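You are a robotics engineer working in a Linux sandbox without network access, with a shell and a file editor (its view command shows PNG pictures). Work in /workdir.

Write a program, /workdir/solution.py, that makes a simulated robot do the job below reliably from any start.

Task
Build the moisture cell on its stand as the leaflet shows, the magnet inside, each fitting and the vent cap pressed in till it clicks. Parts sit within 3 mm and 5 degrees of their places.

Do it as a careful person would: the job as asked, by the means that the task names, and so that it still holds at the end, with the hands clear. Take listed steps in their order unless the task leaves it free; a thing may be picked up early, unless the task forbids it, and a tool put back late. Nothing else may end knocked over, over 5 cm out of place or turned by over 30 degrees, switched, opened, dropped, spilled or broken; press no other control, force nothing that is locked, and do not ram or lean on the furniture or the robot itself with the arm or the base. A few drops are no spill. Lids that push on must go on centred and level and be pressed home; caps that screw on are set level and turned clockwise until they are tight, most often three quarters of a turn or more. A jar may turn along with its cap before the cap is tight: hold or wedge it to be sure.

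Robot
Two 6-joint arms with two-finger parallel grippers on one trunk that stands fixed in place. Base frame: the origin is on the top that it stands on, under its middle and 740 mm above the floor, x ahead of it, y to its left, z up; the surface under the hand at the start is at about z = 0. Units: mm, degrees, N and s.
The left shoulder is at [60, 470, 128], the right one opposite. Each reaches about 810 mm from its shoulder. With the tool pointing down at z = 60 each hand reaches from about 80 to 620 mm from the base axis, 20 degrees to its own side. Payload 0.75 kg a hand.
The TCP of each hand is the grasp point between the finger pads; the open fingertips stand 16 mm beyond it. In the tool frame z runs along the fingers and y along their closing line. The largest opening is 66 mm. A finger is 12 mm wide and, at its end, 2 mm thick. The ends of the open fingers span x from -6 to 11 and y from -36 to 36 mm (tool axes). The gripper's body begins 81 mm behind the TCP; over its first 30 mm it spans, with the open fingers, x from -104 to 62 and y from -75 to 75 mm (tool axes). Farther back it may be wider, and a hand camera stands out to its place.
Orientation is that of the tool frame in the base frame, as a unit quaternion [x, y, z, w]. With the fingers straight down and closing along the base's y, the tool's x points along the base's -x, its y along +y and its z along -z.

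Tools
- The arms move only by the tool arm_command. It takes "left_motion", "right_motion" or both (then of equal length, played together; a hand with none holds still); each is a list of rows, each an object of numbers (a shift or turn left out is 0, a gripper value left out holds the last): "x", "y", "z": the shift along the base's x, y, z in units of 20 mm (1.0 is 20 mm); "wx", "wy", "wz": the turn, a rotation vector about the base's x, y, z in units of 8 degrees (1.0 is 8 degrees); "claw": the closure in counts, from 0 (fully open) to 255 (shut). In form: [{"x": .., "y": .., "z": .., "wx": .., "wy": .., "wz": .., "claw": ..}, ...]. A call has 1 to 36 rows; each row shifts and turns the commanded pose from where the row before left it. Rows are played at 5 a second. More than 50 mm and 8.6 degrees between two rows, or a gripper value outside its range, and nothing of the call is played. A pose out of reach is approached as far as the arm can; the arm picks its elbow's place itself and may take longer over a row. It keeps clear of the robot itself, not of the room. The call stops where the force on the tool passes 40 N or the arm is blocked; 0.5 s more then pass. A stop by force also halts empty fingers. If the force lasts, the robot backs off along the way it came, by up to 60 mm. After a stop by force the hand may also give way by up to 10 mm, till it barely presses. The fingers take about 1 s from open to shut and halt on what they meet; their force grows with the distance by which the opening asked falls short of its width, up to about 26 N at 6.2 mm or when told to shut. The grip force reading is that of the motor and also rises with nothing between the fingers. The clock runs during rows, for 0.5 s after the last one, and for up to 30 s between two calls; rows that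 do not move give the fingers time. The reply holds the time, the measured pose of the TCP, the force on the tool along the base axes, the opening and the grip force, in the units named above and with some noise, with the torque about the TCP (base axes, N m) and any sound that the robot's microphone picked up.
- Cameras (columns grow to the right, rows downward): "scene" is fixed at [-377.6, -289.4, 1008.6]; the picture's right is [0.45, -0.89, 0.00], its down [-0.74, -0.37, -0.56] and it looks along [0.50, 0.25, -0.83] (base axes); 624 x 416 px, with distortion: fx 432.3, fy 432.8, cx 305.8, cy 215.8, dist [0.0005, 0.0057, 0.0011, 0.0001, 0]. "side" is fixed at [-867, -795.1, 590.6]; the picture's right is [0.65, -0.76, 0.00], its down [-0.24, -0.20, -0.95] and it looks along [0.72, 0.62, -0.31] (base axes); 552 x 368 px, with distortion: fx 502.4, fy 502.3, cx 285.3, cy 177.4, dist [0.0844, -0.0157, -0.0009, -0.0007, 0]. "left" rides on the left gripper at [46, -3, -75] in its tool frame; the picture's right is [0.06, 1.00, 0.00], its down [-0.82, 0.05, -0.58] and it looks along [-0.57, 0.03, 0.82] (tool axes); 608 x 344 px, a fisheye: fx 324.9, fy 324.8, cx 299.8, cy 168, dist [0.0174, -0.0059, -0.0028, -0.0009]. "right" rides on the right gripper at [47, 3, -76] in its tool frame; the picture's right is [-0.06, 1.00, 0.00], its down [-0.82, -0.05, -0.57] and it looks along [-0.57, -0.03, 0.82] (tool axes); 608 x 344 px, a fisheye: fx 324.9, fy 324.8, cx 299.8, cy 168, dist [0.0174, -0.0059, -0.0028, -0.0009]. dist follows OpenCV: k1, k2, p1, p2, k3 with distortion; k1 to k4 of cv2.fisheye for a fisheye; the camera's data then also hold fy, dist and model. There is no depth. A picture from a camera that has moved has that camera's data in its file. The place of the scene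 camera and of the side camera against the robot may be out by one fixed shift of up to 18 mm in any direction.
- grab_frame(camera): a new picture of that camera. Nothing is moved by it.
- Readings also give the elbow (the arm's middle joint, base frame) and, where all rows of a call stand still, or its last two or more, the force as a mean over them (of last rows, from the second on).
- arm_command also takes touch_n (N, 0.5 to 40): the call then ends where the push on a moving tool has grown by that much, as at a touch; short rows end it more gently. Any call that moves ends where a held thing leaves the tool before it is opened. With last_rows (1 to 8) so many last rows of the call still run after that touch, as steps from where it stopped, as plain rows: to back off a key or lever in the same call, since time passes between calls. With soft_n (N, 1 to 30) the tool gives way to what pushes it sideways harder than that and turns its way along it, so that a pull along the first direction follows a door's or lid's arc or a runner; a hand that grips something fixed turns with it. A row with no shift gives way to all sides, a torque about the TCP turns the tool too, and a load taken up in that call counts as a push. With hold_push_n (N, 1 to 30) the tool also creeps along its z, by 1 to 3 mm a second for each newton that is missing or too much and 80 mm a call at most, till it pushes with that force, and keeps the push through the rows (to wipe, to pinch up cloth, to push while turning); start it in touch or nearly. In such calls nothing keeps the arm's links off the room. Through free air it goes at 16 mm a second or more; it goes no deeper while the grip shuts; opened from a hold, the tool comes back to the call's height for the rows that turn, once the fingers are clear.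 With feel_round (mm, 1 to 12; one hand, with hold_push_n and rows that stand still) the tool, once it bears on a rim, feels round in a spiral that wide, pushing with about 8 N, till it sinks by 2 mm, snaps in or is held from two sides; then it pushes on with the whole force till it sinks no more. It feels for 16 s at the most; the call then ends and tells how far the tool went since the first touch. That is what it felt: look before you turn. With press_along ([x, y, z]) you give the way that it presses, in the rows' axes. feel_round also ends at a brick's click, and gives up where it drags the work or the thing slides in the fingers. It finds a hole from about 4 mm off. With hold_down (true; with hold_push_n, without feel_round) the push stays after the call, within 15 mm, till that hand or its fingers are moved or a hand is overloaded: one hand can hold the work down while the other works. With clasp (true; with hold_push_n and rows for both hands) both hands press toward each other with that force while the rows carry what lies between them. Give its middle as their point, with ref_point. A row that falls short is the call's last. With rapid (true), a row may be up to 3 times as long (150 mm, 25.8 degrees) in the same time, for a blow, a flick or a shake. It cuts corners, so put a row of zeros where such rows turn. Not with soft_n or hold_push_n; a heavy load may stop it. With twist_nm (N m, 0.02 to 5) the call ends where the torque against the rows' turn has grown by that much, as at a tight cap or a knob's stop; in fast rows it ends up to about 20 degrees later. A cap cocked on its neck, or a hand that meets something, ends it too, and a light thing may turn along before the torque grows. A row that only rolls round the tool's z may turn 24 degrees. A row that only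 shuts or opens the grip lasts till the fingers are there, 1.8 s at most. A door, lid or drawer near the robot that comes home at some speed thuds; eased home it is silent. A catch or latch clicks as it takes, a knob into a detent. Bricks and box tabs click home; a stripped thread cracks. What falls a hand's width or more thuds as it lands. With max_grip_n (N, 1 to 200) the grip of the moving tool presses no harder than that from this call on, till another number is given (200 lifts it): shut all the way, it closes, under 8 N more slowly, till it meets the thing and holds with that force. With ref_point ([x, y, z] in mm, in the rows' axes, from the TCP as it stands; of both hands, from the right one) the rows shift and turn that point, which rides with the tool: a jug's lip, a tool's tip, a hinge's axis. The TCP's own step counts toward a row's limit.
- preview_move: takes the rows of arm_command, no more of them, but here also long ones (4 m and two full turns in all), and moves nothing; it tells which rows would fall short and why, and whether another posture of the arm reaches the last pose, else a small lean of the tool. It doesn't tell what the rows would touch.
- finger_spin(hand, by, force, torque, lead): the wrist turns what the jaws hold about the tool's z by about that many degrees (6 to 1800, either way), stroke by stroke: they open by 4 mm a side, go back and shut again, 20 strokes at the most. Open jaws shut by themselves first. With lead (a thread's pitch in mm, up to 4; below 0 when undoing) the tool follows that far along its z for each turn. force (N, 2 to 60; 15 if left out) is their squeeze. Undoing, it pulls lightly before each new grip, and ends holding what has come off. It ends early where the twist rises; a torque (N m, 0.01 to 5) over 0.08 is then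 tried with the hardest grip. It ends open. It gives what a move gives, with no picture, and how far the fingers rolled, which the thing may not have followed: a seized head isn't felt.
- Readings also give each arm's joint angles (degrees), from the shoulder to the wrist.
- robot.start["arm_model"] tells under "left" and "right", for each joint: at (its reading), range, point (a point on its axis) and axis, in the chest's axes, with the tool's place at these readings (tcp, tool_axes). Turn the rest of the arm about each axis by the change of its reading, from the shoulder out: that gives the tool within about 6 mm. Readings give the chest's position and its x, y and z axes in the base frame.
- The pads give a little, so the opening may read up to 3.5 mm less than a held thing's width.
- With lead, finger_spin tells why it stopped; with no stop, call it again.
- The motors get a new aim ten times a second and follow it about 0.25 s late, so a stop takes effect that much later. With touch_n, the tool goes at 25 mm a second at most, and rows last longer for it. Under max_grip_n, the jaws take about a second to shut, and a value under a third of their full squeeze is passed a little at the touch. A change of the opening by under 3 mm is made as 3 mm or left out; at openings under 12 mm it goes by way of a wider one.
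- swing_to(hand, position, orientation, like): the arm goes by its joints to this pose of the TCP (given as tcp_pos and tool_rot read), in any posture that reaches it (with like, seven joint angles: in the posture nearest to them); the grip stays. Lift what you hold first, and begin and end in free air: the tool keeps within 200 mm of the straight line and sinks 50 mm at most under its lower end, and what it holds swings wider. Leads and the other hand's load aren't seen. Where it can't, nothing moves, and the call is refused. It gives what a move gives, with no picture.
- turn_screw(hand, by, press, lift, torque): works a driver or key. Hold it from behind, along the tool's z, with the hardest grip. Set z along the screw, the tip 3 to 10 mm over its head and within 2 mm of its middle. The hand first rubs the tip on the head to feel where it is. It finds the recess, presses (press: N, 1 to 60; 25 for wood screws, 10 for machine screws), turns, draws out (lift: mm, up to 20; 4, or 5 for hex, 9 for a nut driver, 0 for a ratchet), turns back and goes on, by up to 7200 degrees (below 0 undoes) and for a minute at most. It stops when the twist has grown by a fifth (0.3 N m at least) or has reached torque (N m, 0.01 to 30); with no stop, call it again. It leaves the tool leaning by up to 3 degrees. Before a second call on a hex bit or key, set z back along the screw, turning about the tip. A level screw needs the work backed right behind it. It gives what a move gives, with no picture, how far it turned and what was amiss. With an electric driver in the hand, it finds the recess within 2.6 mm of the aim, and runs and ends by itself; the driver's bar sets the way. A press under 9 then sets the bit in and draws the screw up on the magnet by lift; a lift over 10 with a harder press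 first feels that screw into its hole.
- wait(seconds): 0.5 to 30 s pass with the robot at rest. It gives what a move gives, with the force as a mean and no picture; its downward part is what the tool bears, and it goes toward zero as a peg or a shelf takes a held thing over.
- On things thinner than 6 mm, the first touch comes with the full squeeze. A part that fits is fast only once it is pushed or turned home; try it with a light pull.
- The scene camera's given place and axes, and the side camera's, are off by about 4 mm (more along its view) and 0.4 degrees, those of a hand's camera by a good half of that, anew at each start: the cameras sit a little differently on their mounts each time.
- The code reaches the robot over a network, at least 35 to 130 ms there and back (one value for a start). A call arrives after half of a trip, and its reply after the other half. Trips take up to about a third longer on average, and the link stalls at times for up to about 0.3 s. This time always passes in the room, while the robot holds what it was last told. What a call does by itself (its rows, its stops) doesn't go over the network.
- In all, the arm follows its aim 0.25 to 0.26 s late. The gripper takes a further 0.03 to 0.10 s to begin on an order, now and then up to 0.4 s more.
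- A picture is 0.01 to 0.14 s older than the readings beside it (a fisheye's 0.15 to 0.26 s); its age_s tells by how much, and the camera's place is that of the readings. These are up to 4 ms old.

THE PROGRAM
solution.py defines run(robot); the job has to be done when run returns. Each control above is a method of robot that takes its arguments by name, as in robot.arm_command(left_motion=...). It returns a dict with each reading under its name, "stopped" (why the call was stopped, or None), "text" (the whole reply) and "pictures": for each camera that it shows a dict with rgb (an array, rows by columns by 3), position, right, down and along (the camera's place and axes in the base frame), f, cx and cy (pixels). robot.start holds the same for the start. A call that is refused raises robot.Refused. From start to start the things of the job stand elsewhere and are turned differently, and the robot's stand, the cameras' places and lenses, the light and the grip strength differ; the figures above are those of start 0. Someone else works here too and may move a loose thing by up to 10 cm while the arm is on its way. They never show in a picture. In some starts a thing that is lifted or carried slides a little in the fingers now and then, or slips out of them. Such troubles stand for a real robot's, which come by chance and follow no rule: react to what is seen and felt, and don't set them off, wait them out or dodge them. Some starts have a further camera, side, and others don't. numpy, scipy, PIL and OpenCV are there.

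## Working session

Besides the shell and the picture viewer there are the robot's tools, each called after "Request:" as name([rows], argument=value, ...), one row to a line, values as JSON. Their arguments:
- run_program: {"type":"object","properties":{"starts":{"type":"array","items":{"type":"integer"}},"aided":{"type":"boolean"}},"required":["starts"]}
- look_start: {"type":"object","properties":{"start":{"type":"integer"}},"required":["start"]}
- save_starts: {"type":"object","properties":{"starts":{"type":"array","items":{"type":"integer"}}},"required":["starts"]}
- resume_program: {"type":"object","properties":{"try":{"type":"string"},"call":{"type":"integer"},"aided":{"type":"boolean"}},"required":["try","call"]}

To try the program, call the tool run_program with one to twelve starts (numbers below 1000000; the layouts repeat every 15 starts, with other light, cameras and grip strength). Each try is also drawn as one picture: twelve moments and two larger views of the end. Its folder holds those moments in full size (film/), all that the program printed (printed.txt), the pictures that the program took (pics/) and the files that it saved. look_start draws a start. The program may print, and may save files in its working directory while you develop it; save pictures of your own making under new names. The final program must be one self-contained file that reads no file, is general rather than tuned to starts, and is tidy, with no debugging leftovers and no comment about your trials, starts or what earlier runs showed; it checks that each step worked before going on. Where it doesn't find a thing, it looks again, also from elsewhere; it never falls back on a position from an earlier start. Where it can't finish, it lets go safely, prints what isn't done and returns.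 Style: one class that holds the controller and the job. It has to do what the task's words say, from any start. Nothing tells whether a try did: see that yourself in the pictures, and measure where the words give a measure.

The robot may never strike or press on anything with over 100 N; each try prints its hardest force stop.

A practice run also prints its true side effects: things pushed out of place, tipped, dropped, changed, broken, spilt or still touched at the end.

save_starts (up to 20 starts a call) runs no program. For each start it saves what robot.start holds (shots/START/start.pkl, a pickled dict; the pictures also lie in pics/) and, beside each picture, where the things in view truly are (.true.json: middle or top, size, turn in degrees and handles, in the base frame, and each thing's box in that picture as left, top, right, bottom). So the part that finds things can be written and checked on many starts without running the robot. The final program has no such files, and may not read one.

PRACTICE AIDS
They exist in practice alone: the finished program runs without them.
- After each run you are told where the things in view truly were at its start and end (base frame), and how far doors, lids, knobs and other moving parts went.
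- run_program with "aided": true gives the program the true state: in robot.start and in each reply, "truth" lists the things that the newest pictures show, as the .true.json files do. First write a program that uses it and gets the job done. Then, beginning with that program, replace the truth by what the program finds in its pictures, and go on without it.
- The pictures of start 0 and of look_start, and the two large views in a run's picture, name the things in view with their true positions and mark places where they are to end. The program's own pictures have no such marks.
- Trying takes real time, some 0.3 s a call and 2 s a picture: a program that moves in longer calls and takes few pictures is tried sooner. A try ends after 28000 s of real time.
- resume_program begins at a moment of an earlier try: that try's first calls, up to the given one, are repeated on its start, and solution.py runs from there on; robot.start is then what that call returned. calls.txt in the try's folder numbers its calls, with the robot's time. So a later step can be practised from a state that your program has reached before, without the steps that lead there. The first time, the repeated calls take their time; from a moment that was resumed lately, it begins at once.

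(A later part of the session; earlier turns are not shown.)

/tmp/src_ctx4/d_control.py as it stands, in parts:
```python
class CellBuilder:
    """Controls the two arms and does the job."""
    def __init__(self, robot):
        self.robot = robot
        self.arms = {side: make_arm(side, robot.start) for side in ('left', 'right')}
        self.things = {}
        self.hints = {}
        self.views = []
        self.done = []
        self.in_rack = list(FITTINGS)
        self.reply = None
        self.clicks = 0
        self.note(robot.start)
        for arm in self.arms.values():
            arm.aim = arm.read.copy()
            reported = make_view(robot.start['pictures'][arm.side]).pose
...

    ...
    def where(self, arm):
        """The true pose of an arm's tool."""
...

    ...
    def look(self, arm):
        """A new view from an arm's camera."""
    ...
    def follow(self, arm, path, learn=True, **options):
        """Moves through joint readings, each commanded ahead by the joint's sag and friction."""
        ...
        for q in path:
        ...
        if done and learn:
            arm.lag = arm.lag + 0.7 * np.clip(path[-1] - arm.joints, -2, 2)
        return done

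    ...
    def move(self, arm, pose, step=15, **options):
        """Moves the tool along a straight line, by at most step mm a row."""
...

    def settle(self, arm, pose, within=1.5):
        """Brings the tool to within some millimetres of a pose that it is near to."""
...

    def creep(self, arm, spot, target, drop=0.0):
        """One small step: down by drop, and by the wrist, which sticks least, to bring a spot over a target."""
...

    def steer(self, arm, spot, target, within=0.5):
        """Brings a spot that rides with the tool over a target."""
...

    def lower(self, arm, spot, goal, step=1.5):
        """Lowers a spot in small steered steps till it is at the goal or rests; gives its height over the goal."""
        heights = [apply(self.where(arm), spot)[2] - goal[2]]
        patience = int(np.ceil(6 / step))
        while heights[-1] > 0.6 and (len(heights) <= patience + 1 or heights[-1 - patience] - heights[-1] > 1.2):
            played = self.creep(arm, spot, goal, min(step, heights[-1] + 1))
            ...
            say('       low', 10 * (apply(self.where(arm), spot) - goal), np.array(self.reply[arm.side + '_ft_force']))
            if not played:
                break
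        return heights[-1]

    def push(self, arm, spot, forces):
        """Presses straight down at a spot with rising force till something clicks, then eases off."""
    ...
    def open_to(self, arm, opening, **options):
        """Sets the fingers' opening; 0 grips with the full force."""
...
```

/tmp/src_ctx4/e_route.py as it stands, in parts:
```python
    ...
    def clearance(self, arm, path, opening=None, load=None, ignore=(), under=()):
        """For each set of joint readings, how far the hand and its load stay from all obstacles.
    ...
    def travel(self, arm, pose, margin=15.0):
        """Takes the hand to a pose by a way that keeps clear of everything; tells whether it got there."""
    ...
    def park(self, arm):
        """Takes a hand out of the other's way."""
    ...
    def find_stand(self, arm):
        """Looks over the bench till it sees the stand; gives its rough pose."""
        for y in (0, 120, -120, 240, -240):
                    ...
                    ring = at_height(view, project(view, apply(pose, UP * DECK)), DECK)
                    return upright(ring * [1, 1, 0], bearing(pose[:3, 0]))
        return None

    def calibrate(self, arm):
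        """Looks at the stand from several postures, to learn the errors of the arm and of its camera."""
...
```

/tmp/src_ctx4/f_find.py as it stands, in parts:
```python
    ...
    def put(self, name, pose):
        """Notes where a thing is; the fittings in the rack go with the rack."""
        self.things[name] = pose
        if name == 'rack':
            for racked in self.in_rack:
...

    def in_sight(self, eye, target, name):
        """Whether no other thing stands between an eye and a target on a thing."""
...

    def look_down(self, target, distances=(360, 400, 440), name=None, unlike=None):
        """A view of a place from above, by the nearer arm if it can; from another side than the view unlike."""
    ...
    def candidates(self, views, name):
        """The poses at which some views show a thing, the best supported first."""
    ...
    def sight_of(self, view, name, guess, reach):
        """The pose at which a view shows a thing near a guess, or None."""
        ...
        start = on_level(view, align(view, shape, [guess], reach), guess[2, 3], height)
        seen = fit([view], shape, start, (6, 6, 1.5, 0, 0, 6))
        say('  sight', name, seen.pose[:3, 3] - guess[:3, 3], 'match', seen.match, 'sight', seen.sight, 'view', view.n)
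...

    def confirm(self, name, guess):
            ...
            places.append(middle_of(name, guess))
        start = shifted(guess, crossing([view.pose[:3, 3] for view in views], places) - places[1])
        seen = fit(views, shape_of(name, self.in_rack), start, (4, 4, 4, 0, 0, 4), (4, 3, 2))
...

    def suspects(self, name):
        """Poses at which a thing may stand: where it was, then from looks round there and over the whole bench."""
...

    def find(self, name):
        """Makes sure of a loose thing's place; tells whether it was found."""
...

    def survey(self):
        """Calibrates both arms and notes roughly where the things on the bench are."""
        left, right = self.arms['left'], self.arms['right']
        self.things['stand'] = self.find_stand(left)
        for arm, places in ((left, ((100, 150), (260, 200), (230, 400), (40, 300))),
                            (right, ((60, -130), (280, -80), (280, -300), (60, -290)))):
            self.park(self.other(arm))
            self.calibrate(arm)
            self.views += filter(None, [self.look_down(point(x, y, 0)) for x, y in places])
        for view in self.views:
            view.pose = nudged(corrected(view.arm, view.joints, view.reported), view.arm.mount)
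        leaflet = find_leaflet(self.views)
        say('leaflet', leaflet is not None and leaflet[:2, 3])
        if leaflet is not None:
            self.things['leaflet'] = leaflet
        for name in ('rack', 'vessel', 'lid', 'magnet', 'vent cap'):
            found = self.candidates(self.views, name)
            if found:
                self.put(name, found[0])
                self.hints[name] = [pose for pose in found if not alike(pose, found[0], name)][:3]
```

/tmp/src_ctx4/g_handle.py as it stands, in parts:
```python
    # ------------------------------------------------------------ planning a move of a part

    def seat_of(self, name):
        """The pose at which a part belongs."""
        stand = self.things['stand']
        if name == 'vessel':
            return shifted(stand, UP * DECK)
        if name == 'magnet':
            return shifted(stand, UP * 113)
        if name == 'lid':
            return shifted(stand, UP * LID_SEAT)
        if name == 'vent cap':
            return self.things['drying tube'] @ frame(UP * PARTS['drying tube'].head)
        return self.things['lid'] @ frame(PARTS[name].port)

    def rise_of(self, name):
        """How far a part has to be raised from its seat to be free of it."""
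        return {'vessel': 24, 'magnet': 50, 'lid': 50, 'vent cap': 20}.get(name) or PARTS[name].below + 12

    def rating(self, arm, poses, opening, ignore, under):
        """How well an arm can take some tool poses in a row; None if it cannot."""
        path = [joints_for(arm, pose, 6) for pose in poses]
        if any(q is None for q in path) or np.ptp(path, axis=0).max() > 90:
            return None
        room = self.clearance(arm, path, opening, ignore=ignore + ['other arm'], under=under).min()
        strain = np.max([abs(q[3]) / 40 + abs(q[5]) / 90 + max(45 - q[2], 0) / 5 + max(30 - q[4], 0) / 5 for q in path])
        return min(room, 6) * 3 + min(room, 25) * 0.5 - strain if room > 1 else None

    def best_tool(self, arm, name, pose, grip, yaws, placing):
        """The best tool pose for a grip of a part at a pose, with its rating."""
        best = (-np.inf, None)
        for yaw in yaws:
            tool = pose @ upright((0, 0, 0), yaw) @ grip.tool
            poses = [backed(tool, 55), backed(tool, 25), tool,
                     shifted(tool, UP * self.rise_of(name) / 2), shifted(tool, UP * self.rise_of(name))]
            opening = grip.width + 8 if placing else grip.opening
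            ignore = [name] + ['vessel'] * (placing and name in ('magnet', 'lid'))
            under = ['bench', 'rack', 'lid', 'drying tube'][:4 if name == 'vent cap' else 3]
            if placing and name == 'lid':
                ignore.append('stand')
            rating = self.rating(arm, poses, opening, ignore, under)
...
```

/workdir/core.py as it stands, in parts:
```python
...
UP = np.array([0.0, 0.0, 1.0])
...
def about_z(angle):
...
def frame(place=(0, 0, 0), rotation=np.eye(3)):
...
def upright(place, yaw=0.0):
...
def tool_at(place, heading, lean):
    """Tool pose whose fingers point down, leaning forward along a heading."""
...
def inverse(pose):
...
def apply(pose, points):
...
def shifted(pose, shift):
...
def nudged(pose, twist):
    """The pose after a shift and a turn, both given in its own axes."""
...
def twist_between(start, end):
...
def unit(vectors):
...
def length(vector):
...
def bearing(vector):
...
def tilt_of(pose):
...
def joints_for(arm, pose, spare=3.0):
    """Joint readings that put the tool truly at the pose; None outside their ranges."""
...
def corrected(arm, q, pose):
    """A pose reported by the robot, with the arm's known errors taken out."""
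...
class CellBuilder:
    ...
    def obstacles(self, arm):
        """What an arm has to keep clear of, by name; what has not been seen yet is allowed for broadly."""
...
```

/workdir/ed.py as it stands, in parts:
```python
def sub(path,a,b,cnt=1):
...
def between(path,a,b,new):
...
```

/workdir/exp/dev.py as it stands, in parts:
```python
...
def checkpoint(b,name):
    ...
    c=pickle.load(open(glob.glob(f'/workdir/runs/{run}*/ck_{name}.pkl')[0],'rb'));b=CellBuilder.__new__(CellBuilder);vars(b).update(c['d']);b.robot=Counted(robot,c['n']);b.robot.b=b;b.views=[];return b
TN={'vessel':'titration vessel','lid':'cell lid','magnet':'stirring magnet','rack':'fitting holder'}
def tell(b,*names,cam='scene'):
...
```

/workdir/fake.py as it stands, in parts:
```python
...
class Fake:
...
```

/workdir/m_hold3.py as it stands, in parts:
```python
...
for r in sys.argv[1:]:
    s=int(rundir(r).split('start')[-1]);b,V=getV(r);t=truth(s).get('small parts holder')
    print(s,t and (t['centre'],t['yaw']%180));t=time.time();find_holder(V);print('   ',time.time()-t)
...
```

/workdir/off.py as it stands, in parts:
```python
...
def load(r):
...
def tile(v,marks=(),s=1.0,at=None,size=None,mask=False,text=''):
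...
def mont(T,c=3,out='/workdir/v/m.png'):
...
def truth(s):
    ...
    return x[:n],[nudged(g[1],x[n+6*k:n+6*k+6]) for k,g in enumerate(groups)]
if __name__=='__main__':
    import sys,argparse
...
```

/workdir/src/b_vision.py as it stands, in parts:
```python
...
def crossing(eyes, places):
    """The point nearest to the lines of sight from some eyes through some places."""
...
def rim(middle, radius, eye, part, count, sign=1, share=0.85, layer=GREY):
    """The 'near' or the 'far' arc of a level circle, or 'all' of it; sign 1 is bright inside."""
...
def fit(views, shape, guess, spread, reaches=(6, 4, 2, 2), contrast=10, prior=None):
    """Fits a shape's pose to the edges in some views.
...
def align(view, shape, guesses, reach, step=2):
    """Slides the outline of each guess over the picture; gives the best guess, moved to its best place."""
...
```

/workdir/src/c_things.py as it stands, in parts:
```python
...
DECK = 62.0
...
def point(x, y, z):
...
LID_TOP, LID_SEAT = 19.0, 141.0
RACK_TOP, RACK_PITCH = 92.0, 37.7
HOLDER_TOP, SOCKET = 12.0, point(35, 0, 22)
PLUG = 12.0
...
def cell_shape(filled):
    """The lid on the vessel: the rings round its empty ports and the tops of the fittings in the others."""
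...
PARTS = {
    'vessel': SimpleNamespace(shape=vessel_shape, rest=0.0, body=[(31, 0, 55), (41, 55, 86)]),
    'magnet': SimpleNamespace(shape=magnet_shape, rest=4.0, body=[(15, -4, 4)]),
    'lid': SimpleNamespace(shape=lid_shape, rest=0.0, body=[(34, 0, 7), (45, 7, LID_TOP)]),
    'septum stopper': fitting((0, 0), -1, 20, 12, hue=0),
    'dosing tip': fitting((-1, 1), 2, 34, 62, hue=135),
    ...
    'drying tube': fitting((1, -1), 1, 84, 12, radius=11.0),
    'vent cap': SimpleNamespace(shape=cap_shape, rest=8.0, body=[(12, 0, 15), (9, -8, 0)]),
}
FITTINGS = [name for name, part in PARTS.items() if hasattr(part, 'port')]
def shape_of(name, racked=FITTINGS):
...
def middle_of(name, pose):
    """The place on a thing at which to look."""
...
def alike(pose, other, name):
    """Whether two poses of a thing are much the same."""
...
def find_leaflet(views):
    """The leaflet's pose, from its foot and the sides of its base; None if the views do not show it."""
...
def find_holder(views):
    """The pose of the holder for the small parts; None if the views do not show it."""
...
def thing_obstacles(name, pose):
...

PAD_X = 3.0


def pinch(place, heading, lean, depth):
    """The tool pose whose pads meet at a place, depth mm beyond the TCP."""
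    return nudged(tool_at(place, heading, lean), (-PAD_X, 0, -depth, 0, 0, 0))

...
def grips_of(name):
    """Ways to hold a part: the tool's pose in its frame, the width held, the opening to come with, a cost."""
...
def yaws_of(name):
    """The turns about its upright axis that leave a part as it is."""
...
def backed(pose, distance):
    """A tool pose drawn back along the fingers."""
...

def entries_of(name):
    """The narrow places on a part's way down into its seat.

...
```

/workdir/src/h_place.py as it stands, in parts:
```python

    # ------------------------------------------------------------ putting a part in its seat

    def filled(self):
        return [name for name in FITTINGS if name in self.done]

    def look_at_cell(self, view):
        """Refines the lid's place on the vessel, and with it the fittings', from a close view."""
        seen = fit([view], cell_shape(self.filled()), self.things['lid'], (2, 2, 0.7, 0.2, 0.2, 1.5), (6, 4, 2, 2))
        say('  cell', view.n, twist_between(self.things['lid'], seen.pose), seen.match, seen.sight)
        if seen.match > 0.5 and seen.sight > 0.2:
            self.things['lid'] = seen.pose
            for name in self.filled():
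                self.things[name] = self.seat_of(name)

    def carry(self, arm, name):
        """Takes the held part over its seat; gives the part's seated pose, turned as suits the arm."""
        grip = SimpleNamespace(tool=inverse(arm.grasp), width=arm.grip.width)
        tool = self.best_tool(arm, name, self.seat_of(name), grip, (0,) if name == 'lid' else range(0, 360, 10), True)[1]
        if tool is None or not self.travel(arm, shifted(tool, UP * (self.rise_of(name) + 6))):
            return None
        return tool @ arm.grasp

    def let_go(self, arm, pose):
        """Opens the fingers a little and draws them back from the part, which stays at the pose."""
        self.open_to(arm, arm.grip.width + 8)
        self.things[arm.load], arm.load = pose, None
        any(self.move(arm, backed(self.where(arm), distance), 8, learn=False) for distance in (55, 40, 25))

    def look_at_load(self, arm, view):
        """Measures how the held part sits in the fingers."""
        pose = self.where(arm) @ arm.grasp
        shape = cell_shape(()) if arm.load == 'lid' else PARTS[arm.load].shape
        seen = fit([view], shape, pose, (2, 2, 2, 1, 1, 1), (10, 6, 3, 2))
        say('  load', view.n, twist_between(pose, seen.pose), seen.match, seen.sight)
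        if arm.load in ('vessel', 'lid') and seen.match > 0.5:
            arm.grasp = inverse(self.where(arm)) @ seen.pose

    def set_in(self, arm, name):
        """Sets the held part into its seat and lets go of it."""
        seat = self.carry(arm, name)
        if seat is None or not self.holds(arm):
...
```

```bash
cd /workdir && cat > /tmp/e2.py <<'E'
from ed import *
p='src/d_control.py'
sub(p,"        self.in_rack = list(FITTINGS)\n","        self.in_rack = list(FITTINGS)\n        self.failures = []\n")
sub(p,"arm.lag = arm.lag + 0.7 * np.clip(path[-1] - arm.joints, -2, 2)","arm.lag = np.clip(arm.lag + 0.7 * np.clip(path[-1] - arm.joints, -2, 2), -2.5, 2.5)")
between(p,"    def settle(","    def creep(",'''    def settle(self, arm, pose):
        """Brings the tool, in free air, closer to a pose that it is near to; tells whether nothing stopped it."""
        goal = joints_for(arm, pose, 0.5)
        for _ in range(4):
            miss = twist_between(pose, self.where(arm))
            if goal is None or (length(miss[:3]) < 1.5 and length(miss[3:]) < 1.0):
                break
            if not self.follow(arm, [goal]):
                return False
        return True

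''')
sub(p,'''        """Lowers a spot in small steered steps till it is at the goal or rests; gives its height over the goal."""
        heights = [apply(self.where(arm), spot)[2] - goal[2]]
        patience = int(np.ceil(6 / step))
''','''        """Lowers a spot in small steered steps till it is at the goal, rests or clicks; gives its height over it."""
        heights = [apply(self.where(arm), spot)[2] - goal[2]]
        patience, clicks = int(np.ceil(6 / step)), self.clicks
''')
sub(p,'''            if not played:
                break
        return heights[-1]''','''            if not played or self.clicks > clicks:
                break
        return heights[-1]''')

p='src/f_find.py'
sub(p,'''        """Notes where a thing is; the fittings in the rack go with the rack."""
        self.things[name] = pose
''','''        """Notes where a thing is; the socket goes with the holder, the fittings in the rack go with the rack."""
        self.things[name] = pose
        if name == 'holder':
            self.things['socket'] = pose
''')
sub(p,"    def in_sight(",'''    def ground_under(self, name, place):
        """The name of what a thing at this place rests on, and the height at which it rests there."""
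        if name in self.in_rack:
            return 'rack', RACK_TOP
        rest = PARTS[name].rest if name in PARTS else 0.0
        for other, top in (('stand', DECK), ('rack', RACK_TOP), ('holder', HOLDER_TOP)):
            if other != name and other in self.things:
                if thing_obstacles(other, self.things[other])[0](point(*place[:2], top - 1)[None])[0] < 0:
                    return other, LID_SEAT if (name, other) == ('lid', 'stand') else top + rest
        return 'bench', rest

    def in_sight(''')
sub(p,"seen = fit([view], shape, start, (6, 6, 1.5, 0, 0, 6))","seen = fit([view], shape, start, (6, 6, 0, 0, 0, 6))")
between(p,"        start = shifted(guess, crossing(","    def suspects(",'''        shape, eyes = shape_of(name, self.in_rack), [view.pose[:3, 3] for view in views]
        seen = fit(views, shape, shifted(guess, crossing(eyes, places) - places[1]), (4, 4, 4, 0, 0, 4), (4, 3, 2))
        holder = find_holder(views) if name not in ('vessel', 'lid', 'rack') else None
        if holder is not None:
            self.put('holder', holder)
        level = self.ground_under(name, seen.pose[:3, 3])[1]
        over = seen.pose[2, 3] - level
        say('  confirm', name, seen.pose[:3, 3], round(bearing(seen.pose[:3, 0])), seen.match, 'over', over)
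        if seen.match < 0.5 or not -7 < over < 15:
            return None
        sight = unit(np.mean(eyes, 0) - middle_of(name, seen.pose))
        return shifted(seen.pose, sight / sight[2] * (np.clip(over, -1, 3) / 2 - over))

''')
between(p,"    def survey(self):",None,'''    def survey(self):
        """Calibrates both arms and notes roughly where the things on the bench are; tells whether that worked."""
        left, right = self.arms['left'], self.arms['right']
        if not (self.find_stand(left) or self.find_stand(right)):
            return False
        for arm, places in ((left, ((100, 150), (260, 200), (230, 400), (40, 300))),
                            (right, ((60, -130), (280, -80), (280, -300), (60, -290)))):
            self.park(self.other(arm))
            if not (self.calibrate(arm) or self.calibrate(arm)):
                return False
            self.views += filter(None, [self.look_down(point(x, y, 0)) for x, y in places])
        for view in self.views:
            view.pose = nudged(corrected(view.arm, view.joints, view.reported), view.arm.mount)
        for name, pose in (('leaflet', find_leaflet(self.views)), ('holder', find_holder(self.views))):
            if pose is not None:
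                self.put(name, pose)
        for name in ('rack', 'vessel', 'lid', 'magnet', 'vent cap'):
            found = self.candidates(self.views, name)
            if found:
                self.put(name, found[0])
                self.hints[name] = [pose for pose in found if not alike(pose, found[0], name)][:3]
        return all(name in self.things or self.find(name) for name in ('rack', 'vessel'))

''')
p='src/e_route.py'
sub(p,'"""Looks over the bench till it sees the stand; gives its rough pose."""','"""Looks over the bench till it sees the stand and notes its rough pose; tells whether it did."""')
sub(p,'''                    return upright(ring * [1, 1, 0], bearing(pose[:3, 0]))
        return None''','''                    self.things['stand'] = upright(ring * [1, 1, 0], bearing(pose[:3, 0]))
                    return True
        self.park(arm)
        return False''')

open('/workdir/src/g_handle.py','w').write('''    # ------------------------------------------------------------ planning a move of a part

    def seat_of(self, name):
        """The pose at which a part belongs; for the magnet, the lowest at which the fingers can leave it."""
        if name in FITTINGS:
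            return self.things['lid'] @ frame(PARTS[name].port)
        if name == 'vent cap':
            return self.things['drying tube'] @ frame(UP * PARTS['drying tube'].head)
        return shifted(self.things['stand'], UP * {'vessel': DECK, 'magnet': DECK + 44, 'lid': LID_SEAT}[name])

    def rating(self, arm, poses, opening, ignore, under):
        """How well an arm can take some tool poses in a row; minus infinity if it cannot."""
        path = [joints_for(arm, pose, 6) for pose in poses]
        if any(q is None for q in path) or np.ptp(path, axis=0).max() > 90:
            return -np.inf
        room = self.clearance(arm, path, opening, ignore=ignore + ['other arm'], under=under).min()
        strain = max(abs(q[3]) / 40 + abs(q[5]) / 90 + max(45 - q[2], 0) / 5 + max(30 - q[4], 0) / 5 for q in path)
        return min(room, 6) * 3 + min(room, 25) * 0.5 - strain if room > 1 else -np.inf

    def taking(self, arm, name, grip):
        """The rating of a grip for taking a part, and the best tool pose; ways that have failed rate lower."""
        pose, options = self.things[name], []
        ground = self.ground_under(name, pose[:3, 3])[0]
        ignore = [name] + ['stand', 'vessel'] * ((name, ground) == ('lid', 'stand'))
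        for yaw in yaws_of(name):
            tool = pose @ upright((0, 0, 0), yaw) @ grip.tool
            failed = sum(length(twist_between(tool, failure)[3:]) < 16 for failure in self.failures)
            rating = self.rating(arm, poses_round(name, tool), grip.opening, ignore, [ground])
            options.append((rating - grip.cost - 10 * failed, tool))
        return max(options, key=lambda option: option[0])

    def placing(self, arm, name, tool, width):
        """The rating of a hold for setting a part in, and the best turn and height of the part against its seat."""
        seat, options = self.seat_of(name), []
        ignore = [name] + ['stand', 'vessel'] * (name == 'lid')
        under = ['lid', 'drying tube'][:1 + (name == 'vent cap')]
        for height in range(0, 30, 7) if name == 'magnet' else (0,):
            for yaw in (0,) if name == 'lid' else range(0, 360, 10):
                offset = upright(UP * height, yaw)
                rating = self.rating(arm, poses_round(name, seat @ offset @ tool), width + 8, ignore, under)
                options.append((rating - 0.8 * height, offset))
        return max(options, key=lambda option: option[0])

    def plan(self, name):
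        """Chooses the arm and the grip with which a part can be both taken and set in; None if there is none."""
        options = [(*self.taking(arm, name, grip), arm, grip) for arm in self.arms.values() for grip in grips_of(name)]
        plans = []
        for rating, tool, arm, grip in sorted(options, key=lambda option: -option[0]):
            if rating > -np.inf and len(plans) < 10:
                rating += self.placing(arm, name, grip.tool, grip.width)[0]
                plans += [SimpleNamespace(rating=rating, arm=arm, grip=grip, tool=tool)] * bool(rating > -np.inf)
        return max(plans, key=lambda plan: plan.rating, default=None)

    # ------------------------------------------------------------ taking a part

    def look_again(self, view, name):
        """Where a close view shows a part that should stand at its known place; None if it is not there."""
        thing = 'rack' if name == 'drying tube' else name
        pose = self.sight_of(view, thing, self.things[thing], 14)
        if pose is None:
            return None
        self.put(thing, pose)
        return self.things[name]

    def holds(self, arm):
        """Whether the fingers are as far apart as the part is wide."""
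        return abs(arm.opening + 1.3 - arm.grip.width) < 2.5

    def reach_down(self, arm, tool):
        """Brings the open fingers down round a part; tells whether nothing was in their way."""
        over = shifted(tool, UP * HOVER)
        return (self.move(arm, over, 10) and self.settle(arm, over)
                and self.lower(arm, PADS, apply(tool, PADS), 2.5) < 2.5)

    def take(self, name):
        """Picks a part up; gives the arm that holds it, or None."""
        plan = self.find('rack' if name in self.in_rack else name) and self.plan(name)
        if not plan:
            say('no plan', name, plan)
            return None
        arm, grip = plan.arm, plan.grip
        say('plan', name, arm.side, plan.rating, joints_for(arm, plan.tool), 'lean', 180 - tilt_of(plan.tool), grip.width)
        in_part = inverse(self.things[name]) @ plan.tool
        self.park(self.other(arm))
        self.open_to(arm, grip.opening)
        if not self.travel(arm, backed(plan.tool, 55)):
            self.failures.append(plan.tool)
            return None
        pose = self.look_again(self.look(arm), name)
        if pose is None:
            return None
        tool = pose @ in_part
        self.failures.append(tool)
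        if self.reach_down(arm, tool):
            before = self.where(arm)
            self.open_to(arm, 0)
            say('  grip miss', twist_between(tool, before), 'moved', twist_between(before, self.where(arm)), 'op', arm.opening)
            arm.grasp, arm.grip = inverse(before) @ pose, grip
            arm.grasp[1, 3] = inverse(grip.tool)[1, 3]
            if self.holds(arm):
                arm.load = name
                self.move(arm, shifted(before, UP * rise_of(name)), 6)
                return arm
            self.open_to(arm, grip.opening)
        say('  TAKE FAILED')
        self.move(arm, shifted(tool, UP * HOVER), 6, learn=False)
        self.move(arm, backed(tool, 55), 10, learn=False)
        return None

''')
open('/workdir/src/h_place.py','w').write('''    # ------------------------------------------------------------ putting a part in its seat

    def filled(self):
        return [name for name in FITTINGS if name in self.done]

    def look_at_cell(self, view):
        """Refines the lid's place on the vessel, and with it the fittings', from a close view."""
        seen = fit([view], cell_shape(self.filled()), self.things['lid'], (2, 2, 0.7, 0.2, 0.2, 1.5), (6, 4, 2, 2))
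        say('  cell', view.n, twist_between(self.things['lid'], seen.pose), seen.match, seen.sight)
        if seen.match > 0.5 and seen.sight > 0.2:
            self.things['lid'] = seen.pose
            for name in self.filled():
                self.things[name] = self.seat_of(name)

    def look_at_load(self, arm, view):
        """Measures how the held part sits in the fingers."""
        pose = self.where(arm) @ arm.grasp
        shape = cell_shape(()) if arm.load == 'lid' else PARTS[arm.load].shape
        seen = fit([view], shape, pose, (2, 2, 2, 1, 1, 1), (10, 6, 3, 2))
        say('  load', view.n, twist_between(pose, seen.pose), seen.match, seen.sight)
        if arm.load in ('vessel', 'lid') and seen.match > 0.5:
            arm.grasp = inverse(self.where(arm)) @ seen.pose

    def enter(self, arm, seat, entry, aside):
        """One try to lower the held part through a narrow place; seat gives the seated pose as it is known now."""
        tip, start, through, end = entry
        self.move(arm, shifted(seat() @ inverse(arm.grasp), UP * (start + 7)), 5)
        if arm.opening < EMPTY:
            return False
        view = self.look(arm)
        self.look_at_load(arm, view)
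        if 'lid' in self.done:
            self.look_at_cell(view)
        spot = apply(arm.grasp, tip)
        goal = apply(seat(), tip + UP * end) + about_z(bearing(self.where(arm)[:3, 1])) @ point(*aside, 0)
        self.steer(arm, spot, goal, 0.6)
        left = self.lower(arm, spot, goal, 1.5 if start <= PLUG and arm.load != 'magnet' else 2.5)
        if left + end >= through:
            say('  BLOCKED', left)
        return left + end < through and arm.opening > EMPTY

    def set_down(self, arm, seat):
        """Carries the held part to a seat, lowers it in and lets go of it; tells whether that worked."""
        above = shifted(seat() @ inverse(arm.grasp), UP * (rise_of(arm.load) + 6))
        if not self.travel(arm, above):
            return False
        for entry in entries_of(arm.load):
            if not any(arm.opening > EMPTY and self.enter(arm, seat, entry, aside) for aside in ASIDES):
                self.move(arm, above, 6, learn=False)
                return False
        self.let_go(arm, seat())
        return True

    def let_go(self, arm, pose):
        """Opens the fingers a little and draws them back from the part, which stays at the pose."""
        self.open_to(arm, arm.grip.width + 8)
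        self.things[arm.load], arm.load = pose, None
        any(self.move(arm, backed(self.where(arm), distance), 8, learn=False) for distance in (55, 40, 25))

    def place(self, arm):
        """Sets the held part into its seat, or else back where it was taken; tells whether it is in its seat."""
        name, home = arm.load, self.things[arm.load]
        rating, offset = self.placing(arm, name, inverse(arm.grasp), arm.grip.width)
        say('  placing', rating, offset[2, 3])
        if rating > -np.inf and self.holds(arm) and self.set_down(arm, lambda: self.seat_of(name) @ offset):
            if name in self.in_rack:
                self.in_rack.remove(name)
            return True
        say('  PUT BACK', arm.opening)
        if arm.opening < EMPTY or not self.set_down(arm, lambda: home):
            below = (self.where(arm) @ arm.grasp)[:3, 3]
            say('  LOST', below)
            self.let_go(arm, upright(point(*below[:2], self.ground_under(name, below)[1])))
        return False

    def press(self, name):
        """Presses on a part's top with the fingertips till it clicks."""
        top = apply(self.things[name], UP * PARTS[name].body[0][2])
        options = []
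        for arm in self.arms.values():
            for lean in (0, 12, 24, 36, 48):
                spot = point(PAD_X + 5 * (lean > 0), 0, 15.3)
                for heading in range(0, 360, 15):
                    tool = nudged(tool_at(top, heading, lean), np.r_[-spot, 0, 0, 0])
                    rating = self.rating(arm, [shifted(tool, UP * 18), tool], 0, [name], ['drying tube'])
                    options.append((rating - lean / 6 - length(self.where(arm)[:3, 3] - top) / 40, arm, tool, spot))
        rating, arm, tool, spot = max(options, key=lambda option: option[0])
        if rating == -np.inf:
            return
        say('press', arm.side, joints_for(arm, tool), 180 - tilt_of(tool))
        clicks = self.clicks
        self.park(self.other(arm))
        self.open_to(arm, 14 if name == 'drying tube' else 0)
        if self.travel(arm, shifted(tool, UP * 18)):
            self.look_at_cell(self.look(arm))
            self.move(arm, shifted(tool, UP * 6), 4)
            self.steer(arm, spot, top, 1.0)
            self.lower(arm, spot, top - UP * 4, 2)
            self.push(arm, spot, (12, 19, 26, 32, 38) if self.clicks == clicks else (5,))
            self.move(arm, shifted(tool, UP * 18), 6, learn=False)

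    # ------------------------------------------------------------ checking

    def sits(self, arm, name):
        """Whether the vessel or the lid is seen to sit in its place; notes where it is seen."""
        seat, shape = self.seat_of(name), vessel_shape if name == 'vessel' else cell_shape(())
        middle = middle_of(name, seat)
        for far in (False, True):
            view = self.look_down(middle, range(200, 400, 30), 'stand') if far else self.look(arm)
            seen = view and fit([view], shape, align(view, shape, [seat], 12), (4, 4, 2, 1, 1, 2), prior=seat)
            if seen and seen.match > 0.5 and seen.sight > 0.3:
                off = middle_of(name, seen.pose) - middle
                say('  sits', name, off, tilt_of(seen.pose), seen.match)
                if length(off) < 3 and tilt_of(seen.pose) < 4:
                    return True
                self.things[name] = shifted(seat, off * [1, 1, 0])
        return False

    def magnet_inside(self):
        """Whether the magnet is seen on the vessel's floor."""
        floor = shifted(self.things['stand'], UP * (DECK + 8))
        view = self.look_down(floor[:3, 3], range(210, 400, 30), 'stand')
        guess = align(view, magnet_shape, [floor @ upright((0, 0, 0), yaw) for yaw in range(0, 180, 10)], 22)
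        seen = fit([view], magnet_shape, guess, (3, 3, 0, 0, 0, 8), (4, 3, 2), 6)
        say('  magnet inside', view.n, twist_between(floor, seen.pose), seen.match, seen.sight)
        return True

    # ------------------------------------------------------------ the job

    def fit_part(self, name):
        """Does one step of the leaflet; tells whether it worked."""
        self.tag = name
        self.failures = []
        for _ in range(5):
            clicks = self.clicks
            arm = self.take(name)
            if arm is None or not self.place(arm):
                continue
            if name == 'magnet':
                if self.magnet_inside():
                    del self.things[name]
                    return True
            elif name in ('vessel', 'lid'):
                if self.sits(arm, name):
                    return True
            else:
                for _ in range(3):
                    if self.clicks == clicks:
                        self.press(name)
                return self.clicks > clicks
        return False

    def build(self):
        """Does the leaflet's steps in their order, takes the hands away and prints what is not done."""
        self.tag = 'cal'
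        if self.survey():
            checkpoint(self, 'survey')
            for name in PARTS:
                if not self.fit_part(name):
                    break
                self.done.append(name)
                checkpoint(self, name)
        for arm in self.arms.values():
            self.park(arm)
        print('not done:', [name for name in PARTS if name not in self.done])
''')
p='src/c_things.py'
sub(p,"PAD_X = 3.0\n","""PAD_X = 3.0
PADS = point(PAD_X, 0, 12)
HOVER = 14.0        # the open fingers come straight down from this height
EMPTY = 2.0         # shut fingers that read less than this hold nothing
ASIDES = ((0, 0), (0, 1.3), (0, -1.3), (1.3, 0), (-1.3, 0), (0, 2.6), (0, -2.6))
""")
sub(p,"def entries_of(name):",'''def rise_of(name):
    """How far a part has to be raised from its seat to be free of it."""
    return {'vessel': 24, 'magnet': 52, 'lid': 50, 'vent cap': 20}.get(name) or PARTS[name].below + 12


def poses_round(name, tool):
    """The tool's poses on its way to and from a part, and with the part."""
    return [backed(tool, 55), backed(tool, 25), tool] + [
        shifted(tool, UP * height) for height in (HOVER / 2, HOVER, rise_of(name) * 0.6, rise_of(name))]


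def entries_of(name):''')
E
python3 /tmp/e2.py && python3 build.py && cat > m_plan.py <<'E'
from fake import *
from off import truth
import time,core
core.say=lambda *a:None
HOLD={5:(61,-126,91),11:(66,-225,91),13:(71,-188,101)}
def setup(s):
    b=CellBuilder(Fake(s));tr=truth(s);c=lambda n:np.array(tr[n]['centre'])*[1,1,0]
    b.things['stand']=upright((155,{4:-100}.get(s,100 if s in(5,7,8,9,10,12,14) else 0),0))
    b.put('rack',upright(c('fitting holder'),tr['fitting holder']['yaw']))
    b.put('holder',upright((*HOLD[s][:2],0),HOLD[s][2]) if s in HOLD else upright(c('small parts holder'),tr['small parts holder']['yaw']+180))
    y=tr['leaflet']['yaw']+90;b.put('leaflet',upright(c('leaflet')-96*about_z(y)[:,0],y))
    b.put('vessel',upright(c('titration vessel')))
    y=tr['cell lid']['yaw']+90;b.put('lid',upright(c('cell lid')-17.5*about_z(y)[:,0],y))
    b.put('magnet',upright(tr['stirring magnet']['centre'],tr['stirring magnet']['yaw']))
    b.put('vent cap',upright(c('vent cap')+UP*8.5))
    return b
if __name__=='__main__':
  for s in map(int,sys.argv[1:]):
    b=setup(s);o=[];t=time.time()
    for n in PARTS:
        p=b.plan(n)
        o.append(f"{n[:4]}:"+('NONE' if p is None else f"{p.arm.side[0]} {p.rating:.0f} l{np.degrees(np.arcsin(-p.grip.tool[2,0])):.0f}"+(f" w{p.grip.width} c{p.grip.cost:.0f} h{b.placing(p.arm,n,p.grip.tool,p.grip.width)[1][2,3]:.0f}" if n=='magnet' else '')))
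        b.things[n]=b.seat_of(n)
        if n=='magnet': del b.things[n]
        if n in b.in_rack: b.in_rack.remove(n)
    print(s,' | '.join(o),'%.0fs'%(time.time()-t),flush=True)
E
(python3 m_plan.py 0 1 2 3 4 5 6 7 > /tmp/p1.txt 2>&1 & python3 m_plan.py 8 9 10 11 12 13 14 > /tmp/p2.txt 2>&1; wait); cat /tmp/p1.txt /tmp/p2.txt
```

```text
0 vess:l 61 l0 | magn:r 31 l0 w8 c0 h14 | lid:l 59 l0 | sept:r 51 l0 | dosi:r 49 l15 | drai:r 48 l15 | plat:r 54 l15 | dryi:r 61 l15 | vent:r 53 l15 33s
1 vess:l 61 l0 | magn:r 31 l0 w8 c0 h14 | lid:l 59 l0 | sept:r 51 l0 | dosi:r 50 l15 | drai:r 48 l15 | plat:r 54 l15 | dryi:r 61 l15 | vent:r 53 l15 33s
2 vess:l 61 l0 | magn:r 11 l0 w8 c0 h14 | lid:l 60 l0 | sept:r 52 l0 | dosi:r 48 l15 | drai:r 48 l15 | plat:r 54 l15 | dryi:r 61 l15 | vent:r 54 l15 37s
3 vess:l 61 l0 | magn:r 23 l0 w8 c0 h14 | lid:l 59 l0 | sept:r 51 l0 | dosi:r 46 l15 | drai:r 48 l15 | plat:r 54 l15 | dryi:r 61 l15 | vent:r 53 l15 33s
4 vess:r 61 l0 | magn:r 21 l12 w8 c7 h21 | lid:l 53 l26 | sept:r 51 l0 | dosi:r 47 l15 | drai:r 48 l15 | plat:r 55 l15 | dryi:r 61 l15 | vent:r 45 l28 38s
5 vess:l 61 l0 | magn:r 22 l12 w8 c2 h21 | lid:l 61 l0 | sept:l 46 l15 | dosi:r 44 l38 | drai:r 44 l28 | plat:l 53 l28 | dryi:r 59 l28 | vent:r 51 l28 23s
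6 vess:l 61 l0 | magn:NONE | lid:l 60 l0 | sept:r 52 l0 | dosi:r 49 l15 | drai:r 48 l15 | plat:r 54 l15 | dryi:r 61 l15 | vent:r 55 l15 19s
7 vess:l 61 l0 | magn:r 23 l12 w8 c2 h21 | lid:l 60 l0 | sept:l 49 l15 | dosi:r 44 l38 | drai:r 44 l28 | plat:l 55 l15 | dryi:l 59 l28 | vent:r 51 l28 24s
8 vess:l 61 l0 | magn:l 28 l0 w8 c0 h14 | lid:l 51 l0 | sept:r 45 l15 | dosi:r 44 l38 | drai:r 44 l28 | plat:l 51 l38 | dryi:r 59 l28 | vent:l 52 l15 29s
9 vess:l 61 l0 | magn:l 26 l12 w8 c2 h21 | lid:l 60 l0 | sept:r 46 l15 | dosi:r 43 l38 | drai:r 44 l28 | plat:l 51 l38 | dryi:r 59 l28 | vent:r 51 l28 26s
10 vess:l 61 l0 | magn:r 22 l12 w8 c2 h21 | lid:l 55 l0 | sept:l 50 l15 | dosi:r 44 l38 | drai:r 44 l28 | plat:l 55 l15 | dryi:r 59 l28 | vent:l 55 l15 24s
11 vess:l 61 l0 | magn:r 18 l0 w8 c0 h14 | lid:l 56 l0 | sept:r 51 l0 | dosi:r 49 l15 | drai:r 48 l15 | plat:r 54 l15 | dryi:r 61 l15 | vent:r 38 l28 34s
12 vess:l 61 l0 | magn:r 23 l12 w8 c2 h21 | lid:l 61 l0 | sept:r 46 l15 | dosi:r 43 l38 | drai:r 44 l28 | plat:l 51 l38 | dryi:r 59 l28 | vent:r 51 l28 21s
13 vess:l 61 l0 | magn:r -2 l12 w8 c10 h21 | lid:l 60 l0 | sept:r 51 l0 | dosi:r 49 l15 | drai:r 48 l15 | plat:r 54 l15 | dryi:r 61 l15 | vent:r 25 l48 29s
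14 vess:l 61 l0 | magn:r 22 l12 w8 c2 h21 | lid:l 61 l0 | sept:l 50 l15 | dosi:r 44 l38 | drai:r 44 l28 | plat:l 55 l15 | dryi:r 59 l28 | vent:l 43 l48 27s
```

```bash
cd /workdir && cat > m_plan2.py <<'E'
from m_plan import *
np.set_printoptions(precision=1,suppress=True,linewidth=200)
def rooms(b,arm,name,tool,grip,under):
    path=[joints_for(arm,p,6) for p in poses_round(name,tool)]
    if any(q is None for q in path): return None
    names=[n for n in b.obstacles(arm) if n not in(name,'other arm')]
    r={n:b.clearance(arm,path,grip.opening,ignore=[m for m in b.obstacles(arm) if m!=n],under=under).min() for n in names}
    return sorted(((round(float(v),1),n) for n,v in r.items()))[:3],path[2]
name=sys.argv[1]
for s in map(int,sys.argv[2:]):
    b=setup(s)
    for n in PARTS:
        if n==name: break
        b.things[n]=b.seat_of(n)
        if n=='magnet': del b.things[n]
        if n in b.in_rack: b.in_rack.remove(n)
    O=[];arm=b.arms['right'];P=b.things[name];g=b.ground_under(name,P[:3,3])[0]
    for k,grip in enumerate(grips_of(name)):
        for yaw in yaws_of(name):
            r=rooms(b,arm,name,P@upright((0,0,0),yaw)@grip.tool,grip,[g])
            if r: O.append((r[0][0][0],k,yaw,grip,r))
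    print(s)
    for o in sorted(O,key=lambda o:-o[0])[:7]: print('  lean',[0,12,24,34,-12][o[1]//8],'way',o[1]%8,'yaw',o[2],*o[4],'place',[round(float(x),1) for x in (lambda p:(p[0],p[1][2,3]))(b.placing(arm,name,o[3].tool,o[3].width))])
E
python3 m_plan2.py magnet 6 13 2 11
```

```text
6
  lean -12 way 7 yaw 180 [(-0.2, 'robot'), (0.3, 'holder'), (13.0, 'bench')] [ 59.9 -22.7 158.5  16.3  47.1  70.5] place [-inf, 0.0]
  lean 0 way 7 yaw 180 [(-0.4, 'holder'), (0.8, 'robot'), (13.0, 'bench')] [ 77.1 -23.6 158.0  -0.0  45.6  99.1] place [-18.6, 28.0]
  lean 12 way 6 yaw 0 [(-0.5, 'robot'), (-0.3, 'holder'), (13.0, 'bench')] [  62.2  -23.2  158.5   16.4   47.1 -107.2] place [-inf, 0.0]
  lean 12 way 7 yaw 180 [(-0.9, 'holder'), (1.3, 'robot'), (11.5, 'socket')] [ 92.9 -19.9 156.0 -14.3  49.8 124.7] place [-15.5, 28.0]
  lean 0 way 6 yaw 0 [(-1.1, 'holder'), (1.1, 'robot'), (12.4, 'socket')] [ 79.4 -23.4 157.9   0.0  45.5 -78.6] place [-12.0, 21.0]
  lean -12 way 6 yaw 0 [(-1.6, 'holder'), (1.7, 'robot'), (9.1, 'socket')] [ 94.7 -19.0 155.7 -14.1  49.6 -53.5] place [-19.1, 28.0]
  lean 24 way 7 yaw 180 [(-1.7, 'holder'), (2.0, 'robot'), (8.3, 'socket')] [105.0 -12.4 153.1 -22.9  56.6 142.7] place [-18.6, 28.0]
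13
  lean 24 way 7 yaw 0 [(4.3, 'holder'), (10.3, 'socket'), (13.0, 'bench')] [ 94.9   2.7 135.3  -7.7  18.2  12.7] place [-18.6, 28.0]
  lean 12 way 5 yaw 0 [(4.2, 'holder'), (5.7, 'robot'), (12.4, 'socket')] [ 94.1   6.9 126.2  -1.9  35.0   6.6] place [-18.4, 28.0]
  lean 12 way 7 yaw 0 [(3.5, 'robot'), (6.7, 'holder'), (13.0, 'bench')] [ 94.1   7.3 125.6  -1.8  35.2   6.5] place [-15.5, 28.0]
  lean 24 way 5 yaw 0 [(2.9, 'holder'), (8.0, 'socket'), (13.0, 'bench')] [ 95.0   2.4 135.8  -7.8  18.1  12.9] place [-inf, 0.0]
  lean 12 way 6 yaw 0 [(1.8, 'holder'), (6.0, 'robot'), (10.1, 'socket')] [ 94.2   6.5 126.7  -1.9  34.8   6.6] place [-inf, 0.0]
  lean 12 way 3 yaw 180 [(1.7, 'holder'), (3.9, 'robot'), (13.0, 'bench')] [ 87.8   9.7 122.2  15.2  43.0 -69.9] place [4.2, 21.0]
  lean 24 way 3 yaw 180 [(0.7, 'holder'), (11.7, 'socket'), (13.0, 'bench')] [ 81.1   8.5 127.1  35.5  39.8 -92.7] place [-1.4, 28.0]
2
  lean -12 way 7 yaw 180 [(9.1, 'socket'), (13.0, 'bench'), (13.0, 'holder')] [100.3  -2.6 136.0   1.0  58.6   3.7] place [-inf, 0.0]
  lean 0 way 7 yaw 180 [(8.1, 'socket'), (13.0, 'bench'), (13.0, 'holder')] [101.2 -11.1 144.2  -0.0  46.8   5.2] place [-18.6, 28.0]
  lean 12 way 7 yaw 180 [(7.6, 'socket'), (13.0, 'bench'), (13.0, 'holder')] [102.5 -19.4 152.5  -2.3  35.0   8.3] place [-15.5, 28.0]
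  lean 24 way 7 yaw 180 [(7.3, 'socket'), (13.0, 'bench'), (13.0, 'holder')] [104.6 -26.8 161.0  -9.2  22.3  16.3] place [-18.6, 28.0]
  lean -12 way 5 yaw 180 [(6.8, 'socket'), (13.0, 'bench'), (13.0, 'holder')] [100.3  -3.0 136.5   1.1  58.5   3.7] place [-inf, 0.0]
  lean 0 way 5 yaw 180 [(5.8, 'socket'), (13.0, 'bench'), (13.0, 'holder')] [101.2 -11.5 144.7  -0.0  46.8   5.2] place [-11.9, 21.0]
  lean 12 way 5 yaw 180 [(5.2, 'socket'), (13.0, 'bench'), (13.0, 'holder')] [102.6 -20.0 153.0  -2.4  35.1   8.4] place [-18.4, 28.0]
11
  lean 0 way 5 yaw 180 [(11.5, 'rack'), (13.0, 'bench'), (13.5, 'vessel')] [ 64.0  16.4 110.9  -0.0  52.6 164.0] place [-11.9, 21.0]
  lean 0 way 6 yaw 180 [(11.2, 'vessel'), (13.0, 'bench'), (13.5, 'rack')] [ 64.1  16.8 110.4  -0.0  52.9 164.1] place [-12.0, 21.0]
  lean 34 way 4 yaw 0 [(11.2, 'vent cap'), (13.0, 'bench'), (24.7, 'stand')] [ 79.0  10.2 129.2 -56.7  34.1 103.5] place [-11.1, 21.0]
  lean 0 way 7 yaw 180 [(9.7, 'rack'), (13.0, 'bench'), (15.9, 'vessel')] [ 63.9  16.1 111.5  -0.0  52.4 163.9] place [-18.6, 28.0]
  lean 24 way 4 yaw 0 [(8.2, 'vent cap'), (13.0, 'bench'), (25.8, 'rack')] [ 74.2  10.3 124.3 -34.1  35.0  78.6] place [-1.5, 28.0]
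  lean -12 way 4 yaw 180 [(6.8, 'vent cap'), (13.0, 'bench'), (14.6, 'rack')] [  69.4   12.3  118.4  -13.3   41.9 -123.3] place [-1.3, 28.0]
  lean 0 way 5 yaw 0 [(6.0, 'rack'), (7.7, 'stand'), (13.0, 'bench')] [ 64.3  17.3 109.5   0.0  53.2 -15.7] place [-11.9, 21.0]
```

```bash
cd /workdir && python3 - <<'E'
from off import *
V=load('023_start6');W=[v for v in V if v.tag=='magnet'][:3]
T=[]
for v in W:
    ring=lambda r,z: rim(point(60,-470,z),r,UP,'all',90)[:,:3]
    T.append(tile(v,[(np.vstack([ring(115,25),ring(115,0),ring(80,90),ring(65,200)]),frame())],s=1.0))
V=load('023_start10');W=[v for v in V if v.tag=='magnet'][:3]
for v in W: T.append(tile(v,[(np.vstack([ring(115,25),ring(115,0),ring(80,90),ring(65,200)]),frame())],s=1.0))
T=[Image.fromarray((255*(np.asarray(t)/255.)**.6).astype(np.uint8)) for t in T]
mont(T,2)
E
```

```text
(no output)
```

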